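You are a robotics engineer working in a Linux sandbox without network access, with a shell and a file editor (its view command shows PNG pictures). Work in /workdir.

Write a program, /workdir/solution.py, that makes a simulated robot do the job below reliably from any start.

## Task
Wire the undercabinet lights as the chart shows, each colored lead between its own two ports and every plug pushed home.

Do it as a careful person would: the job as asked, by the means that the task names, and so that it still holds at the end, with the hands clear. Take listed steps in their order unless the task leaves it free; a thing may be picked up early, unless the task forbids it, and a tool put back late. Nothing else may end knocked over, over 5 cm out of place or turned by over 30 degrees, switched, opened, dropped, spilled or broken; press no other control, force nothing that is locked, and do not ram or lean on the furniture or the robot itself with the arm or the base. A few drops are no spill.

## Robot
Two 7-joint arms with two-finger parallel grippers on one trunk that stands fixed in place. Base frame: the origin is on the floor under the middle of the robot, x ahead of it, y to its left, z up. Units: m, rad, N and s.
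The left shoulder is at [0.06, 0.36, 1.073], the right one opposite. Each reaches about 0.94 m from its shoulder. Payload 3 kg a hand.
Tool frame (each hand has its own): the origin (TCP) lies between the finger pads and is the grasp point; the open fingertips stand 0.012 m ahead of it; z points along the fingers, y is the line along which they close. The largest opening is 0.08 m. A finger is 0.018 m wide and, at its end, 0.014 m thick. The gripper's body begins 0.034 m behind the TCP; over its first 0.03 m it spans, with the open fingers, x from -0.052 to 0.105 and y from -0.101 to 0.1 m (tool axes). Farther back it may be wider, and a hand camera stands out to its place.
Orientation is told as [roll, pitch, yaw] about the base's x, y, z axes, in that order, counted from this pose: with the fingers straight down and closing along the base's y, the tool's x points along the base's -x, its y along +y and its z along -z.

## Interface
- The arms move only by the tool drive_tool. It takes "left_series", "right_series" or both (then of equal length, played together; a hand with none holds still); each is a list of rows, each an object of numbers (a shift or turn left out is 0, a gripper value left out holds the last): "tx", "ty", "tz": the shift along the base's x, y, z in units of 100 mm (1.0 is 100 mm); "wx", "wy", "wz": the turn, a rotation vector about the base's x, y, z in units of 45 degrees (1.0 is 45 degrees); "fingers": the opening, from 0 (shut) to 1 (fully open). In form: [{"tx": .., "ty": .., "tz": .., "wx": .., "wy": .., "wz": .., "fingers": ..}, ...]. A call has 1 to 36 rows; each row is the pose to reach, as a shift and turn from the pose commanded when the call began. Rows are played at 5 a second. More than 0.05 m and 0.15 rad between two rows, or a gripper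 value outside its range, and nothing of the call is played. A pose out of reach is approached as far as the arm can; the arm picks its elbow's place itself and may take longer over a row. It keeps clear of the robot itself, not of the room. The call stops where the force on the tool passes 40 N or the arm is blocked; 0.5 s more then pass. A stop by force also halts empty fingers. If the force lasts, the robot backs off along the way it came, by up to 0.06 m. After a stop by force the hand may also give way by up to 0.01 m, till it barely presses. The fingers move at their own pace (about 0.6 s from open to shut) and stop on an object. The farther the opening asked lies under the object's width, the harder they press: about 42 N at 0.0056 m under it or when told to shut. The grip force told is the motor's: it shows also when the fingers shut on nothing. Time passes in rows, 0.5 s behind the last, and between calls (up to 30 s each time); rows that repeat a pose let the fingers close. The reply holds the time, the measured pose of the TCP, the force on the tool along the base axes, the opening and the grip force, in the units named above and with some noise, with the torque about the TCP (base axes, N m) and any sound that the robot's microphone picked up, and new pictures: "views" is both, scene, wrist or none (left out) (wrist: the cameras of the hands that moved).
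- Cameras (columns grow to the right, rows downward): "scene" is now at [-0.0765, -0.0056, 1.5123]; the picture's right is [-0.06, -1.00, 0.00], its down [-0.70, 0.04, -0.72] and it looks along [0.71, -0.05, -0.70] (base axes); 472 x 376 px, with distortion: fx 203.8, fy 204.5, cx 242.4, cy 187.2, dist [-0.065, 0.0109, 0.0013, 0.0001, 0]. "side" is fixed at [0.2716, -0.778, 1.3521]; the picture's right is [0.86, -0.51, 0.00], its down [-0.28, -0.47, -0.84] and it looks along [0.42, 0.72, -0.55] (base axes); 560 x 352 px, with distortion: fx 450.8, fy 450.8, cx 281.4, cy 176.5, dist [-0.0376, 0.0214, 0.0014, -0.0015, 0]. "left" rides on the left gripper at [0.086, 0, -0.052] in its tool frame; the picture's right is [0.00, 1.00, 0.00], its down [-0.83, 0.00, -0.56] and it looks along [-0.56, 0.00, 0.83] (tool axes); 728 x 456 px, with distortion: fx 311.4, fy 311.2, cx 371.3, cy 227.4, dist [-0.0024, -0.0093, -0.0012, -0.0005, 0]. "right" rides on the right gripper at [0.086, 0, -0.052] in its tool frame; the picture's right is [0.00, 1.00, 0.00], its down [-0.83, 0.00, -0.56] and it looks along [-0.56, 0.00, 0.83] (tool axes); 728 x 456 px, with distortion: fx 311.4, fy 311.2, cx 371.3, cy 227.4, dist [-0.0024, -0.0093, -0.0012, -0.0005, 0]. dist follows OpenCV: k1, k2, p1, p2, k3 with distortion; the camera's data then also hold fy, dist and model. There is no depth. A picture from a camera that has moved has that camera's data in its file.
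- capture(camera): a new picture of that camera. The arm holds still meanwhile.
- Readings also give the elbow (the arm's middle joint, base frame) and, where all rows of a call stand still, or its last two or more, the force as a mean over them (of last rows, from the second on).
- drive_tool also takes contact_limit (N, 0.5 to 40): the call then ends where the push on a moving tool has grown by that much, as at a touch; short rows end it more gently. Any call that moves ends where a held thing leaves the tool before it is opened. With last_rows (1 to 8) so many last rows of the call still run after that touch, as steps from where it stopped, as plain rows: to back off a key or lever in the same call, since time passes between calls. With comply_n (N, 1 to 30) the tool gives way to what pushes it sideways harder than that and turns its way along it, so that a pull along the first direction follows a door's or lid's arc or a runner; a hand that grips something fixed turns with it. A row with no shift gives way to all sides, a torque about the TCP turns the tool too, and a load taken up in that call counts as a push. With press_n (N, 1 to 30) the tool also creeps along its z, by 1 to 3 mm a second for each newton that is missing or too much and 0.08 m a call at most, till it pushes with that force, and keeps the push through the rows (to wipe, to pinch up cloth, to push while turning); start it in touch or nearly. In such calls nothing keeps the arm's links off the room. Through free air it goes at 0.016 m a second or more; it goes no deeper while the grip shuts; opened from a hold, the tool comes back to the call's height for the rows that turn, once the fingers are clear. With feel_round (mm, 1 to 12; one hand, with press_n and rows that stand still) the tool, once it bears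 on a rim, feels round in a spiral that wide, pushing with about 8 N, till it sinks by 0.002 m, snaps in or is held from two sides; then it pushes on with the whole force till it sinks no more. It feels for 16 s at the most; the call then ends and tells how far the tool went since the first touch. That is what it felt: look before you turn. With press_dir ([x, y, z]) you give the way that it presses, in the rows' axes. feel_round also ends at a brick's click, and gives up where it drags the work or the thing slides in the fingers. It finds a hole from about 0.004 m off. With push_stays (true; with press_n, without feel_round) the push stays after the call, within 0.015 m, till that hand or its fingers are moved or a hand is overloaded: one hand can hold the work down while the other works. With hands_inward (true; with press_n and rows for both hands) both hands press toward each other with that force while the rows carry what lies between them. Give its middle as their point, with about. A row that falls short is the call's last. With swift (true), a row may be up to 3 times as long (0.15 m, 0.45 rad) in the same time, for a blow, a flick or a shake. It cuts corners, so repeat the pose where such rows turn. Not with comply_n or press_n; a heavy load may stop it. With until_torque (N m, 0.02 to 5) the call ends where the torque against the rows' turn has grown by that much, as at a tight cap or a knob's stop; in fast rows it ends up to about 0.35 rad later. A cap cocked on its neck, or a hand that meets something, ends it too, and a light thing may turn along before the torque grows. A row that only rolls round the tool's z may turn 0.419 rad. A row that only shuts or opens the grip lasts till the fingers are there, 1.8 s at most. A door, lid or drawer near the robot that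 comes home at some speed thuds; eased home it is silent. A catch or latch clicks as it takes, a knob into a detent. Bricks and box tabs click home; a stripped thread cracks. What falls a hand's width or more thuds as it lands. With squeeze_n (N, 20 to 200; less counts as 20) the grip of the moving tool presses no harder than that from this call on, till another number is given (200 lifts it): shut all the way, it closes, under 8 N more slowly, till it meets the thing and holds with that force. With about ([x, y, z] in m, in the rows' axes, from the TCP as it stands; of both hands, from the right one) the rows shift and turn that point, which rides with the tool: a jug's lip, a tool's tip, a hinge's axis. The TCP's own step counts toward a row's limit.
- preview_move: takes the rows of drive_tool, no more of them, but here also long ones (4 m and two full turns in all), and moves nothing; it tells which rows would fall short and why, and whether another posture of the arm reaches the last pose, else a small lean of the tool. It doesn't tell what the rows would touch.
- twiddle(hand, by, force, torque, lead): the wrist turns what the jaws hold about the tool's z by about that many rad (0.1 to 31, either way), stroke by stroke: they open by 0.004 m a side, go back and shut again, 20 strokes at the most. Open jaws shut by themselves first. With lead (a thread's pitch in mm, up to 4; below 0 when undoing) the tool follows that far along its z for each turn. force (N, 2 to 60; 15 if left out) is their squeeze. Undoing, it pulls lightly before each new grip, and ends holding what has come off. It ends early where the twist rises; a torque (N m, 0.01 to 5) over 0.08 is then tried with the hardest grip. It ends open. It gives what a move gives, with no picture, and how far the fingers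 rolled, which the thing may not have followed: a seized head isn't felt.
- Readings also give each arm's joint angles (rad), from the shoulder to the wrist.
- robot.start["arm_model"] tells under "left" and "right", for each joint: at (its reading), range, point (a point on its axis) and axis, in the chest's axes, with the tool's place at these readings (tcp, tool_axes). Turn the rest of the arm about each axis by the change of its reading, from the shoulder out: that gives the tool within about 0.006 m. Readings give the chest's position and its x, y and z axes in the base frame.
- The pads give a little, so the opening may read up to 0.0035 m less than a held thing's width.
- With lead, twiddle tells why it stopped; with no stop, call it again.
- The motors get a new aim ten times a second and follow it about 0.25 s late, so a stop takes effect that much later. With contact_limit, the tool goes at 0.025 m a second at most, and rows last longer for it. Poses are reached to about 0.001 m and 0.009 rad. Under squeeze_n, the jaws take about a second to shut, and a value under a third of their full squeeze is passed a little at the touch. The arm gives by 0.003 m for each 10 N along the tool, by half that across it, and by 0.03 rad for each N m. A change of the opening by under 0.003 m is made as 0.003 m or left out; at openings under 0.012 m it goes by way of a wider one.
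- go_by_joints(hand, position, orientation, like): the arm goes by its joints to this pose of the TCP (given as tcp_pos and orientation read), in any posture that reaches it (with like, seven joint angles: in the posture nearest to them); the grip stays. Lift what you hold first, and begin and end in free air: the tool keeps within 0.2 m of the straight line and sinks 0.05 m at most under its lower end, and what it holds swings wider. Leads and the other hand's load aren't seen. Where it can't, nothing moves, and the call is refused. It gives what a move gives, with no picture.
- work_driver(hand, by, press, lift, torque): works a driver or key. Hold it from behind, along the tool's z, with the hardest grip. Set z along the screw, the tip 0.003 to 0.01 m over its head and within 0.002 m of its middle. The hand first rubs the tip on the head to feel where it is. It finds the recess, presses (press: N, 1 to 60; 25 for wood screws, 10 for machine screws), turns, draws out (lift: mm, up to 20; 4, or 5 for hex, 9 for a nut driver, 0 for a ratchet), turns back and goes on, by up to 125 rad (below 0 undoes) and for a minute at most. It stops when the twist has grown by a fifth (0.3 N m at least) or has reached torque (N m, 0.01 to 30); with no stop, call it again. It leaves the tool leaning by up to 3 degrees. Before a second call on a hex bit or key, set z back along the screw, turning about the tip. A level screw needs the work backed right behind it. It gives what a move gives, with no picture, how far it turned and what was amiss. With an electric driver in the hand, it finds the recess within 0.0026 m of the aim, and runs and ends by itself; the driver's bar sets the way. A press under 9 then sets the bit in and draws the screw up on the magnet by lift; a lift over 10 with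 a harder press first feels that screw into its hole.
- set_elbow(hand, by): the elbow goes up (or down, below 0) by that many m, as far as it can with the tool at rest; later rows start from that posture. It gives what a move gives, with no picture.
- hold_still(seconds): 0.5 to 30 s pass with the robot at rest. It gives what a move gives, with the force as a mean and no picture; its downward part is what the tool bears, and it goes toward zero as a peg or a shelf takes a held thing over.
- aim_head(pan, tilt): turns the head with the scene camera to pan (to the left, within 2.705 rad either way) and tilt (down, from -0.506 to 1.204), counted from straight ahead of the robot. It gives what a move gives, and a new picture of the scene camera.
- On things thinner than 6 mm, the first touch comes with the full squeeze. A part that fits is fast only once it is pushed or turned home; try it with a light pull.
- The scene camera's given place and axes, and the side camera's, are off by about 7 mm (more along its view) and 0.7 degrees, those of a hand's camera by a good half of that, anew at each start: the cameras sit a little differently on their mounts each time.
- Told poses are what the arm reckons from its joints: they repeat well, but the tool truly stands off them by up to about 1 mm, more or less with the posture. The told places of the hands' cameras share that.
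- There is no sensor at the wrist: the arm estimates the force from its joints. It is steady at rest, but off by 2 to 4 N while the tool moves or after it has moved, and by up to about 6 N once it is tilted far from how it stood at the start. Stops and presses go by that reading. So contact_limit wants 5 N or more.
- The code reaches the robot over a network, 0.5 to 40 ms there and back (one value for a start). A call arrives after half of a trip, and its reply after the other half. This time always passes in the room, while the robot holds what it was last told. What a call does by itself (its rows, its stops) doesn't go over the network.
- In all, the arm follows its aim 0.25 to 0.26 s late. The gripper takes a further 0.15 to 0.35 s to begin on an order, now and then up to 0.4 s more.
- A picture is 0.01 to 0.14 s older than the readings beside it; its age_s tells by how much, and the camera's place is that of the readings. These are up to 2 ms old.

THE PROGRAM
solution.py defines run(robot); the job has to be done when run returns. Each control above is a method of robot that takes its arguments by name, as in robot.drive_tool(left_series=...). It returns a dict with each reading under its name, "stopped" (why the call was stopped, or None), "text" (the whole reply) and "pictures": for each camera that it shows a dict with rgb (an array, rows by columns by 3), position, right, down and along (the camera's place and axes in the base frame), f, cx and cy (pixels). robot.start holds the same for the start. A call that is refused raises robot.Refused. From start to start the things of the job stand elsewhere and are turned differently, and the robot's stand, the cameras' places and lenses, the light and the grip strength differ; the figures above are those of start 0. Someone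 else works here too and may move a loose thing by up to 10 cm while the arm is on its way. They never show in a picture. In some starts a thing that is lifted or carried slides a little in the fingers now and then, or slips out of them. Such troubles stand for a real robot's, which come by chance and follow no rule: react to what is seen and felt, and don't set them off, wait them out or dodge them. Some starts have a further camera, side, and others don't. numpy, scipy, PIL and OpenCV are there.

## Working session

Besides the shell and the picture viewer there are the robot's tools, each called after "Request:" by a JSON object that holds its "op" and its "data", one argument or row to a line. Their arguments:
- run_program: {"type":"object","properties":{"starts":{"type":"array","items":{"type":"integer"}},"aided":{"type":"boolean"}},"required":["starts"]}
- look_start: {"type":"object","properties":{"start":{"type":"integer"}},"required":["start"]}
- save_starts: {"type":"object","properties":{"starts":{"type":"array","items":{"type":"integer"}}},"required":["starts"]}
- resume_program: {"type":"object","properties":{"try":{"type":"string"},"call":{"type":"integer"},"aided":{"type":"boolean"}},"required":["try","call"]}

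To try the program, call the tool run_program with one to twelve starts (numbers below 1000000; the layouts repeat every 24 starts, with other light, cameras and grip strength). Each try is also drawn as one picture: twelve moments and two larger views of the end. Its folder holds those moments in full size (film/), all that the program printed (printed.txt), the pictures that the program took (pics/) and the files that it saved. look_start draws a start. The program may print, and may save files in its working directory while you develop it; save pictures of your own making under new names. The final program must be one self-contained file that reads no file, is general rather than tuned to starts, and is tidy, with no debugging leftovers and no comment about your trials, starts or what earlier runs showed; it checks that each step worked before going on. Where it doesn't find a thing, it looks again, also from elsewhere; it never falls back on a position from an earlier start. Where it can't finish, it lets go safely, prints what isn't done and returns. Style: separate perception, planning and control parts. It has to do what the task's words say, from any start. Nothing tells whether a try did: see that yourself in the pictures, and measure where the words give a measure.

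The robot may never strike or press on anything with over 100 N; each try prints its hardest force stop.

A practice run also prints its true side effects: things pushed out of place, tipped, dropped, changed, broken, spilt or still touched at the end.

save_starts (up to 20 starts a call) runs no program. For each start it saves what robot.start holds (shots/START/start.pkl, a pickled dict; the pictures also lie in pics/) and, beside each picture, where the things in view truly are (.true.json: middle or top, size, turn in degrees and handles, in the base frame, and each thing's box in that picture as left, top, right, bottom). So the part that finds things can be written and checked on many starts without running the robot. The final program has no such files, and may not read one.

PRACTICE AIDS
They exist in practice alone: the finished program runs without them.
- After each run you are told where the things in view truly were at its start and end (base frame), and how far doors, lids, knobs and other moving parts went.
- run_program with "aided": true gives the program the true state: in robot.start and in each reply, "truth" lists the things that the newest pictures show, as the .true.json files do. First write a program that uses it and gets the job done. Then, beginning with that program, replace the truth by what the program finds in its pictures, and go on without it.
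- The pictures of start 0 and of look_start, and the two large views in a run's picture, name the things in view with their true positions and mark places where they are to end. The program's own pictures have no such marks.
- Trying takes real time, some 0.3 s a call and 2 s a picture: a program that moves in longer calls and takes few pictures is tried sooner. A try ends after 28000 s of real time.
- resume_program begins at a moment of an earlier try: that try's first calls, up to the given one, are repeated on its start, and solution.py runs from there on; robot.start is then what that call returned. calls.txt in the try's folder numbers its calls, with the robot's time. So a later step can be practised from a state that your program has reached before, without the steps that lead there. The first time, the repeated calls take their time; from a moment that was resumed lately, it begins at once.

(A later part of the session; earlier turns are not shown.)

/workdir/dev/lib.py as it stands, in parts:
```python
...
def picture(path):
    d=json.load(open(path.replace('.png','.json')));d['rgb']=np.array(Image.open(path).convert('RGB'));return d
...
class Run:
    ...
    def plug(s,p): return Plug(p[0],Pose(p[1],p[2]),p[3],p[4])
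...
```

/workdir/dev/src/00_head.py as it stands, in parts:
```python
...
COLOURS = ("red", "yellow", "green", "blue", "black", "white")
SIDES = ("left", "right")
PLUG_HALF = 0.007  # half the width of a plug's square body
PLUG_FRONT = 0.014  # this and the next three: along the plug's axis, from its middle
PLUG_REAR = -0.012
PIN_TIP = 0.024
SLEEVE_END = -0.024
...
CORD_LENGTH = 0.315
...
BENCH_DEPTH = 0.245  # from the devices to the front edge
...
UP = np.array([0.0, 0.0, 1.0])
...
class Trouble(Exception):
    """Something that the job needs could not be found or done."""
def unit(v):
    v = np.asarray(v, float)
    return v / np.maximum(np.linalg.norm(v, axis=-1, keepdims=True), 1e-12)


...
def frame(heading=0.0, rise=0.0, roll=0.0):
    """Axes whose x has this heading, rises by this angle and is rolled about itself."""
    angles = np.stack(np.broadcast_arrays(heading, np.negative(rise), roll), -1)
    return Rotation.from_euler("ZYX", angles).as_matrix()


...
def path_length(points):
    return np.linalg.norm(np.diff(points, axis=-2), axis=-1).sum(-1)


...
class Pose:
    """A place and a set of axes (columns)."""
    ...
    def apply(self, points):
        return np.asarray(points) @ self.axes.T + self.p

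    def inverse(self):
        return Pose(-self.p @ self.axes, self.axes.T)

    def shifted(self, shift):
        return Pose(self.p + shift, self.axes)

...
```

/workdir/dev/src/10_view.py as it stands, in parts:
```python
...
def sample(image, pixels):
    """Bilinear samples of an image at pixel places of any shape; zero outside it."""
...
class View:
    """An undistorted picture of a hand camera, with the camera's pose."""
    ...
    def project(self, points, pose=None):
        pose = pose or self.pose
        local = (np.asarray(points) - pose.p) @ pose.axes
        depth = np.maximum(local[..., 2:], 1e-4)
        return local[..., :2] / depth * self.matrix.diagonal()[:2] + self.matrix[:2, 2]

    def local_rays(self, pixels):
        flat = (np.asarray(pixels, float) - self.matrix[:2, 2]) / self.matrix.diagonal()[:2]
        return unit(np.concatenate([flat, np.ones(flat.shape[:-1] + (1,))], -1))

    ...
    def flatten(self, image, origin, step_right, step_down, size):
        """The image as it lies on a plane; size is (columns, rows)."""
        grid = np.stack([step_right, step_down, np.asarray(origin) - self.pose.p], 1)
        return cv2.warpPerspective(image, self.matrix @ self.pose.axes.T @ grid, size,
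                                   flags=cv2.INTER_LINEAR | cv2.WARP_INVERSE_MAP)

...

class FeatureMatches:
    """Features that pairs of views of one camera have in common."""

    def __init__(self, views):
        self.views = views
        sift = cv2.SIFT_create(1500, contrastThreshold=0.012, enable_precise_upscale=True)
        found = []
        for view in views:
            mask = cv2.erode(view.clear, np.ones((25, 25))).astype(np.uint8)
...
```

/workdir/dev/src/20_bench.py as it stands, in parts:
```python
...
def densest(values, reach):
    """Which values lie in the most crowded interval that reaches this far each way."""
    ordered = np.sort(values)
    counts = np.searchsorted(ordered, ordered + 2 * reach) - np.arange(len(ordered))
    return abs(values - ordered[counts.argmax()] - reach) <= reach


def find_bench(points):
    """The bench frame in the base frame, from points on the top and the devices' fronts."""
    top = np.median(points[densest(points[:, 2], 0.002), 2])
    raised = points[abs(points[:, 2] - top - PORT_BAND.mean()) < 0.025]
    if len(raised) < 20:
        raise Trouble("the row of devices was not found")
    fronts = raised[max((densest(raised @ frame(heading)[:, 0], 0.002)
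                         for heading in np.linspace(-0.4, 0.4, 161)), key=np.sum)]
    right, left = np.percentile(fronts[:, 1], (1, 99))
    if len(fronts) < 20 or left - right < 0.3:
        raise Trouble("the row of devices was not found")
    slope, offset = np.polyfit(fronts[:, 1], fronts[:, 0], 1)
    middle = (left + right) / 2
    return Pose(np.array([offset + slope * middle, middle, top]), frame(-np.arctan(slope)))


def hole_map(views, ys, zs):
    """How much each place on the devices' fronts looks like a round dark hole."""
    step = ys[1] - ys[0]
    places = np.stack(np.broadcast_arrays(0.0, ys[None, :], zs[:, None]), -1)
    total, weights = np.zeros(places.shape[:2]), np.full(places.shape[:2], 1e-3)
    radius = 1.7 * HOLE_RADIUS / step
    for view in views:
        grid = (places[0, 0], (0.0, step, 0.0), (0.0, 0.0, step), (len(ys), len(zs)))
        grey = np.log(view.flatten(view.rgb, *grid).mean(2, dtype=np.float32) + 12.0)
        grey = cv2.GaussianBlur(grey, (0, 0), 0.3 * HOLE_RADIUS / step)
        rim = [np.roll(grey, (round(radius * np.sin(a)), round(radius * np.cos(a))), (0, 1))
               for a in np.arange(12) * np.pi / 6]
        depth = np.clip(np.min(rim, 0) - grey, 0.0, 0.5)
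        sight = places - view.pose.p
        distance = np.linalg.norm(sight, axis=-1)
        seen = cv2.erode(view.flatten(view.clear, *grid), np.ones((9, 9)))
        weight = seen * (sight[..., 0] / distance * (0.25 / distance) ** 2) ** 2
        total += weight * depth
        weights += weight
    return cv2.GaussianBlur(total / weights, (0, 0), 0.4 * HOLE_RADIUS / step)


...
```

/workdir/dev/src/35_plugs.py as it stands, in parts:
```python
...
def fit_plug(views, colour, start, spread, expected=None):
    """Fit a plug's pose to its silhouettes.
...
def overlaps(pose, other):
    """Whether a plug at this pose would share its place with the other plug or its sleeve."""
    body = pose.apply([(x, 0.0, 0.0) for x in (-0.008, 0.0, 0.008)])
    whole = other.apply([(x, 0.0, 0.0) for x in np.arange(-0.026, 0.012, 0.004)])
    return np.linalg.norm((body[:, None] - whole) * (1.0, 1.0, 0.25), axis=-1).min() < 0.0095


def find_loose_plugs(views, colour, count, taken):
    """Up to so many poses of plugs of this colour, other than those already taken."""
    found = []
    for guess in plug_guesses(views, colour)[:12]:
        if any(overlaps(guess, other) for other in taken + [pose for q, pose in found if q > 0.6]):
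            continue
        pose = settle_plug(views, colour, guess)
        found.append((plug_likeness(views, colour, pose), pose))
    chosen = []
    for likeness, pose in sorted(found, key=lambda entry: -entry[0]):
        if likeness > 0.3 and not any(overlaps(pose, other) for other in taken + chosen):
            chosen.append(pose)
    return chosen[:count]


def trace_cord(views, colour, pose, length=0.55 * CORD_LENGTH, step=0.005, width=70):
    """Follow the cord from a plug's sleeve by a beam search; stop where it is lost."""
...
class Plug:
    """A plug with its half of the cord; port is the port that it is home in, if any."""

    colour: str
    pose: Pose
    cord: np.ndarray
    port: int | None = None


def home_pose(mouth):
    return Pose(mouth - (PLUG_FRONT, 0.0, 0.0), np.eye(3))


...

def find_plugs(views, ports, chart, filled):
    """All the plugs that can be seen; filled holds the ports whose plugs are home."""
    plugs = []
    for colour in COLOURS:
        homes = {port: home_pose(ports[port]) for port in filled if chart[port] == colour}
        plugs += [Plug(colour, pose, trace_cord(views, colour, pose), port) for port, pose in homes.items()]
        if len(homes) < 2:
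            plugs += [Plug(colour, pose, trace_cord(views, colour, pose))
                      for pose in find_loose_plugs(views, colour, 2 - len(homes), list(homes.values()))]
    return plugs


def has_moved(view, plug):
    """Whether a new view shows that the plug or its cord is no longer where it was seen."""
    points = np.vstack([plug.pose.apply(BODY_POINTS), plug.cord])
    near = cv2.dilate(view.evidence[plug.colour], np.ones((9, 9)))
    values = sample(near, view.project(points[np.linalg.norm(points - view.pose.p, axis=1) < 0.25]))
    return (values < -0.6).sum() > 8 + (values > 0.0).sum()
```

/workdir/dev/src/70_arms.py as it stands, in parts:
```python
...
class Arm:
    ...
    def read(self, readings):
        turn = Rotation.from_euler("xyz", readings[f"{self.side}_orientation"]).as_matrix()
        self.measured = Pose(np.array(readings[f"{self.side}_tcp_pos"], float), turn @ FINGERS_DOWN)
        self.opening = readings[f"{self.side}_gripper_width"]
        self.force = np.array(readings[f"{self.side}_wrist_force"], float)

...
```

View /workdir/v/a.png

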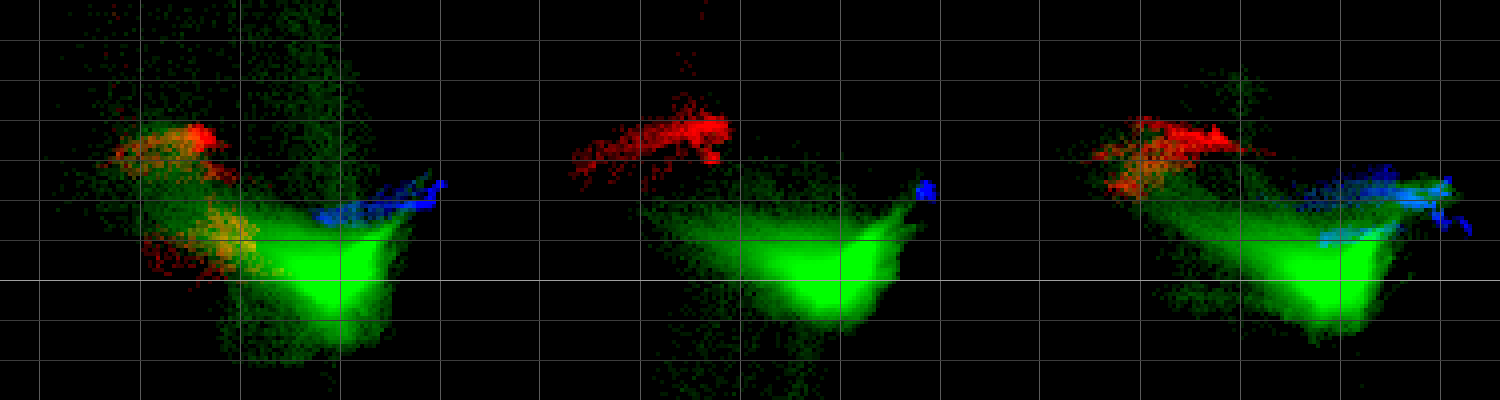

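```bash
cd /workdir/dev; cp -r src src_008; python3 - <<'E'
import re
p='src/10_view.py';s=open(p).read()
s=s[:s.index('class FeatureMatches')]+'''def matched_features(views):
    """Rows for what two views have in common: both views' numbers and a ray of each."""
    sift = cv2.SIFT_create(1500, contrastThreshold=0.012, enable_precise_upscale=True)
    rays, codes = [], []
    for view in views:
        mask = cv2.erode(view.clear, np.ones((25, 25))).astype(np.uint8)
        points, described = sift.detectAndCompute(cv2.cvtColor(view.rgb, cv2.COLOR_RGB2GRAY), mask)
        rays.append(view.local_rays(np.reshape([point.pt for point in points], (-1, 2))))
        codes.append(described)
    rows = [np.r_[i, j, rays[i][best.queryIdx], rays[j][best.trainIdx]]
            for i, j in itertools.combinations(range(len(views)), 2) if min(len(rays[i]), len(rays[j])) > 1
            for best, second in cv2.BFMatcher().knnMatch(codes[i], codes[j], k=2)
            if best.distance < 0.75 * second.distance]
    return np.reshape(rows, (-1, 8))


def tracked_patches(views, origin, step_right, step_down, size):
    """Rows like those of matched_features, but finer, for a plane that is roughly known."""
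    grid = (origin, step_right, step_down, size)
    flats, masks = [], []
    for view in views:
        grey = np.log(view.flatten(view.rgb, *grid).mean(2, dtype=np.float32) + 12.0)
        detail = cv2.GaussianBlur(grey, (0, 0), 1.2) - cv2.GaussianBlur(grey, (0, 0), 6.0)
        flats.append((128 + 127 * np.tanh(detail / 0.1)).astype(np.uint8))
        masks.append(cv2.erode(view.flatten(view.clear, *grid), np.ones((31, 31))) > 0.99)

    def track(start, end, spots):
        return cv2.calcOpticalFlowPyrLK(flats[start], flats[end], spots, None, winSize=(21, 21), maxLevel=2)[0]

    def rays(view, spots):
        return unit((origin + spots @ np.array([step_right, step_down]) - view.pose.p) @ view.pose.axes)

    rows = [np.zeros((0, 8))]
    for i, j in itertools.combinations(range(len(views)), 2):
        here = cv2.goodFeaturesToTrack(flats[i], 80, 0.05, 12, mask=np.uint8(masks[i] & masks[j]), blockSize=9)
        if here is not None:
            there = track(i, j, here)
            good = ((np.linalg.norm(track(j, i, there) - here, axis=-1) < 0.5)
                    & (np.linalg.norm(there - here, axis=-1) < 14.0))
            rows.append(np.c_[np.tile([i, j], (good.sum(), 1)), rays(views[i], here[good]), rays(views[j], there[good])])
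    return np.vstack(rows)


def meet(poses, rows):
    """Where each pair of rays meets, by what angle they miss, and which pairs are usable."""
    axes, places = np.array([pose.axes for pose in poses]), np.array([pose.p for pose in poses])
    first, second = rows[:, :2].astype(int).T
    a = np.einsum("nij,nj->ni", axes[first], rows[:, 2:5])
    b = np.einsum("nij,nj->ni", axes[second], rows[:, 5:8])
    baseline = places[second] - places[first]
    normal = np.cross(a, b)
    square = (normal ** 2).sum(1) + 1e-12
    s = (np.cross(baseline, b) * normal).sum(1) / square
    t = (np.cross(baseline, a) * normal).sum(1) / square
    gap = (baseline * normal).sum(1) / np.sqrt(square)
    usable = (np.minimum(s, t) > 0.05) & (np.maximum(s, t) < 0.7) & (square > 0.01)
    return places[first] + a * s[:, None], gap / (np.hypot(s, t) + 1e-9), usable


def calibrate_mount(views, rows, tolerances):
    """The camera's offset from the views' poses that makes the rays meet, and where they meet."""

    def offset(x):
        return Pose(x[3:], Rotation.from_rotvec(x[:3]).as_matrix())

    def misses(x):
        points, angles, usable = meet([view.pose @ offset(x) for view in views], rows)
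        return points, angles * views[0].matrix[0, 0], usable

    x = np.zeros(6)
    spread = np.repeat([0.02, 0.01], 3)
    for tolerance in tolerances:
        _, pixels, usable = misses(x)
        keep = usable & (abs(pixels) < tolerance)
        x = least_squares(lambda x: np.r_[misses(x)[1][keep], x / spread], x,
                          loss="soft_l1", f_scale=tolerance / 6, x_scale=spread).x
    points, pixels, usable = misses(x)
    keep = usable & (abs(pixels) < 1.2)
    if keep.sum() < max(100, 0.4 * usable.sum()):
        raise Trouble("the views of a hand camera do not agree")
    return offset(x), points[keep]


'''
open(p,'w').write(s)

p='src/20_bench.py';s=open(p).read()
a,b=s.index('def find_bench'),s.index('def hole_map')
s=s[:a]+'''def thinned(points, cell):
    """One of the points from each cell of this size, so that busy patches count for no more."""
    return points[np.unique(np.floor(points / cell), axis=0, return_index=True)[1]]


def find_bench(points):
    """The bench frame, from points on the top and on the devices' fronts."""
    spread_out = thinned(points, (0.03, 0.03, 0.003))
    level = np.median(spread_out[densest(spread_out[:, 2], 0.003), 2])
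    top = np.median(points[abs(points[:, 2] - level) < 0.003, 2])
    raised = thinned(points[abs(points[:, 2] - top - 0.032) < 0.022], (0.001, 0.004, 0.004))
    if len(raised) < 20:
        raise Trouble("the row of devices was not found")
    fronts = raised[max((densest(raised @ frame(heading)[:, 0], 0.003)
                         for heading in np.linspace(-0.4, 0.4, 161)), key=np.sum)]
    right, left = np.percentile(fronts[:, 1], (1, 99))
    if len(fronts) < 20 or left - right < 0.25:
        raise Trouble("the row of devices was not found")
    middle = (left + right) / 2
    slope, offset = least_squares(lambda line: np.polyval(line, raised[:, 1] - middle) - raised[:, 0],
                                  np.polyfit(fronts[:, 1] - middle, fronts[:, 0], 1), loss="cauchy", f_scale=0.0007).x
    return Pose(np.array([offset, middle, top]), frame(-np.arctan(slope)))


def refine_calibration(views):
    """Corrections to the camera's mount and to the bench frame, from the top and the fronts."""
    top = ((0.01 - BENCH_DEPTH, -0.5, 0.0), (0.0, 0.001, 0.0), (0.001, 0.0, 0.0), (1000, 230))
    fronts = ((0.0, -0.45, 0.004), (0.0, 0.0006, 0.0), (0.0, 0.0, 0.0006), (1500, 85))
    rows = np.vstack([tracked_patches(views, *plane) for plane in (top, fronts)])
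    mount, points = calibrate_mount(views, rows, (6.0, 3.0, 1.8))
    bench = find_bench(points)
    return mount, bench.shifted(-bench.axes[:, 1] * (bench.p @ bench.axes[:, 1]))


'''+s[b:]
open(p,'w').write(s)

p='src/35_plugs.py';s=open(p).read()
s=s.replace("(1.0, 1.0, 0.25), axis=-1)","(1.0, 1.0, 0.5), axis=-1)").replace("if likeness > 0.3 and","if likeness > 0.24 and")
s=s.replace('''    """A plug with its half of the cord; port is the port that it is home in, if any."""
''','''    """A plug with its half of the cord.

    port is the port that it is home in, if any.  A hidden plug is known only by its cord.
    """
''').replace('''    port: int | None = None
''','''    port: int | None = None
    hidden: bool = False
''')
a,b=s.index('def find_plugs'),s.index('def has_moved')
s=s[:a]+'''def stands_out(views, colour, mouth):
    """Whether the views show the plug in this port short of home."""
    home = home_pose(mouth)
    pose = fit_plug(views, colour, home.shifted((-0.002, 0.0, 0.0)), np.array([0.008, 0.001, 0.001, 0.01, 0.01, 0.02]))
    return home.p[0] - pose.p[0] > 0.0038


def hidden_partner(views, plug):
    """The plug at the far end of this one's cord, as far as the cord can be followed."""
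    cord = trace_cord(views, plug.colour, plug.pose, CORD_LENGTH)[::-1]
    if path_length(cord) < 0.5 * CORD_LENGTH:
        return []
    x, y, _ = cord[0] - cord[2]
    axes = frame(np.arctan2(y, x))
    place = np.r_[(cord[0] - SLEEVE_END * axes[:, 0])[:2], max(cord[0, 2], PLUG_HALF)]
    return [Plug(plug.colour, Pose(place, axes), cord[:len(cord) // 2], hidden=True)]


def find_plugs(views, ports, chart, filled):
    """All the plugs that can be found; filled holds the ports whose plugs are home."""
    plugs = []
    for colour in COLOURS:
        homes = {port: home_pose(ports[port]) for port in filled if chart[port] == colour}
        pair = [Plug(colour, pose, trace_cord(views, colour, pose), port) for port, pose in homes.items()]
        if len(pair) < 2:
            pair += [Plug(colour, pose, trace_cord(views, colour, pose))
                     for pose in find_loose_plugs(views, colour, 2 - len(homes), list(homes.values()))]
        plugs += pair + (hidden_partner(views, pair[0]) if len(pair) == 1 else [])
    return plugs


'''+s[b:]+'''def pin_height_error(view, expected):
    """How much higher than expected the pin of a held plug is, by the plug's three cross edges."""
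    logs = np.log(cv2.GaussianBlur(view.rgb.astype(np.float32), (0, 0), 0.8) + 12.0)
    steps = cv2.Sobel(logs, -1, 0, 1, ksize=1)
    across, beside_cord = np.linspace(-1.0, 1.0, 8), np.r_[np.linspace(-1.0, -0.75, 4), np.linspace(0.75, 1.0, 4)]
    edges = np.array([[(x, y, z) for y in ys] for x, ys, z in ((PLUG_FRONT, 0.0047 * across, PLUG_HALF),
                                                               (PLUG_REAR, 0.0057 * across, PLUG_HALF),
                                                               (PLUG_REAR, 0.0063 * beside_cord, -PLUG_HALF))])
    lifts, rises = (a.ravel() for a in np.meshgrid(np.linspace(-0.008, 0.008, 65), np.linspace(-0.42, 0.42, 25)))
    points = np.einsum("nij,ekj->neki", frame(0.0, rises), 0.96 * edges) + lifts[:, None, None, None] * UP
    contrast = np.linalg.norm(np.median(sample(steps, view.project(expected.apply(points))), axis=2), axis=-1)
    best = (np.tanh(contrast / 0.18) @ (2.0, 1.0, 1.0) - 100.0 * abs(lifts) - 2.9 * abs(rises)).argmax()
    return lifts[best] + PIN_TIP * np.sin(rises[best])


'''
open(p,'w').write(s)
E
cat > t13.py <<'E'
from lib import *
for name,n in [('007_start%d'%s,8) for s in(1,4,9,12,13,14)]+[('008_start13',4),('008_start4',4),('008_start1',4),('008_start12',4)]:
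  F={side:[picture(f) for f in sorted(glob.glob(f'../runs/{name}/pics/*{side}.png'))[:max(n,6)]] for side in SIDES};M={};P=[]
  for side in SIDES:
    V=[View(p,0.08) for p in F[side][:4]];M[side],q=calibrate_mount(V,matched_features(V),(24.,9.,3.,1.8));P.append(q)
  B0=find_bench(np.vstack(P));o=[name,(B0.p*1000).round(1),np.degrees(B0.heading).round(2)]
  for side in SIDES:
    B=B0;m=M[side];o.append('|');t=time.time()
    for k in range(2):
        dm,db=refine_calibration([View(p,0.08,m,B.inverse()) for p in F[side]]);m=m@dm;B=B@db
        o+=[(B.p[[0,2]]*1000-[800,740]).round(1),np.degrees(B.heading).round(2)]
  print(*o,round(time.time()-t,1))
E
python3 t13.py
```

```text
007_start1 [ 799.3 -126.5  741.3] -0.15 | [ 0.1 -0.3] -0.12 [ 0.2 -0.2] -0.08 | [-0.9  0.1] -0.14 [-1. -0.] -0.13 0.6
007_start4 [800.4 -56.5 739.7] -0.2 | [0.8 0.2] 0.01 [0.8 0.2] 0.01 | [-0.7 -0. ] 0.11 [-0.7  0. ] 0.11 0.6
007_start9 [ 799.4 -115.1  740.8] -0.16 | [-0.2  1.3] -0.08 [-0.2  1.2] -0.08 | [-1.2 -0.2] -0.01 [-1.3 -0.2] 0.02 0.6
007_start12 [ 799.7 -175.3  740.5] -0.15 | [-0.2  0.8] -0.01 [-0.1  0.8] -0.01 | [-0.9 -1.3] -0.13 [-1.  -1.2] -0.12 0.6
007_start13 [ 800.8 -112.1  741.5] -0.11 | [1.4 3.4] 0.05 [1.5 0.9] 0.07 | [-0.3  0.3] 0.07 [-0.3  0.2] 0.08 0.6
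007_start14 [800.3  81.9 738.8] -0.14 | [0.5 2.1] -0.14 [0.6 2. ] -0.12 | [-0.1 -0.4] -0.04 [-0.2 -0.4] -0.09 0.5
008_start13 [800.7 -76.8 741.8] -0.03 | [0.9 1.3] 0.02 [0.9 0.9] 0.04 | [-0.2  1.4] 0.15 [-0.5  1.8] 0.19 0.4
008_start4 [ 8.001e+02 -1.000e-01  7.415e+02] 0.04 | [0.2 0.4] 0.01 [0.3 0.1] 0.0 | [-1.6  1.1] 0.32 [-1.7  0.9] 0.33 0.4
008_start1 [ 800.1 -107.4  739.7] -0.09 | [1.2 0.3] 0.09 [1.2 0.3] 0.09 | [-0.7  1.2] -0.29 [-0.8  0.8] -0.32 0.5
008_start12 [ 799.4 -132.3  741.3] -0.17 | [-0. -1.] -0.04 [-0.  -0.5] -0.04 | [-0.9  2. ] -0.11 [-0.8  2.1] -0.09 0.5
```

```bash
cd /workdir/dev; cat > t20.py <<'E'
from lib import *
fb=find_bench
def find_bench2(points):
    p=points[(abs(points[:,2])<0.012)&(points[:,0]<-0.01)];z=p[:,2]*1000+ZB-740
    print('   ',' '.join('%3d'%h for h in np.histogram(z,np.arange(-4.5,8.6,1))[0]),'mode %.1f'%np.median(z[densest(z,0.8)]),'med %.1f'%(fb(points).p[2]*1000+ZB-740))
    return fb(points)
for name,n in [('007_start%d'%s,8) for s in(9,12,13,14)]+[('008_start13',4),('008_start12',4)]:
  F={side:[picture(f) for f in sorted(glob.glob(f'../runs/{name}/pics/*{side}.png'))[:max(n,6)]] for side in SIDES};M={};P=[]
  for side in SIDES:
    V=[View(p,0.08) for p in F[side][:4]];M[side],q=calibrate_mount(V,matched_features(V),(24.,9.,3.,1.8));P.append(q)
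  B0=fb(np.vstack(P));print(name)
  refine_calibration.__globals__['find_bench']=find_bench2
  for side in SIDES:
    ZB=B0.p[2]*1000;refine_calibration([View(p,0.08,M[side],B0.inverse()) for p in F[side]])
E
python3 t20.py
```

```text
007_start9
      0   0   2  11  68 252  93  56  43  47  33  29  19 mode 1.1 med 1.3
      2   7  15  92 118  53  37  29  19  32  29  31  18 mode -0.4 med -0.2
007_start12
      1   3  10  24 184 172  80  40  37  21  20  13  16 mode 0.5 med 0.8
      7  25  99 105  39  28  32  22  24  23  23  13  13 mode -1.4 med -1.3
007_start13
      1   4   9  39 131 141  52  31  28  29  28  34  26 mode 0.6 med 3.4
      2   3   8  78 181 100  65  51  17  14  19   9  15 mode 0.0 med 0.3
007_start14
      0   2   7  20  40 155 161  98  54  27  35  29  31 mode 1.6 med 2.1
      5  11  27 131 122  42  23  22  21  17  12  11  17 mode -0.5 med -0.4
008_start13
      2   0   4   6  55  89  45  21   9  17   6   9  11 mode 0.7 med 1.3
      1   0   0   1  32  82  39  30  28  19   1  10   6 mode 1.0 med 1.4
008_start12
      9  23  68 140  66  40  16  15  14  12   9   8   6 mode -1.2 med -1.0
      1   1   1   2  15  98 120  64  42  31  21  13  13 mode 1.6 med 2.0
```

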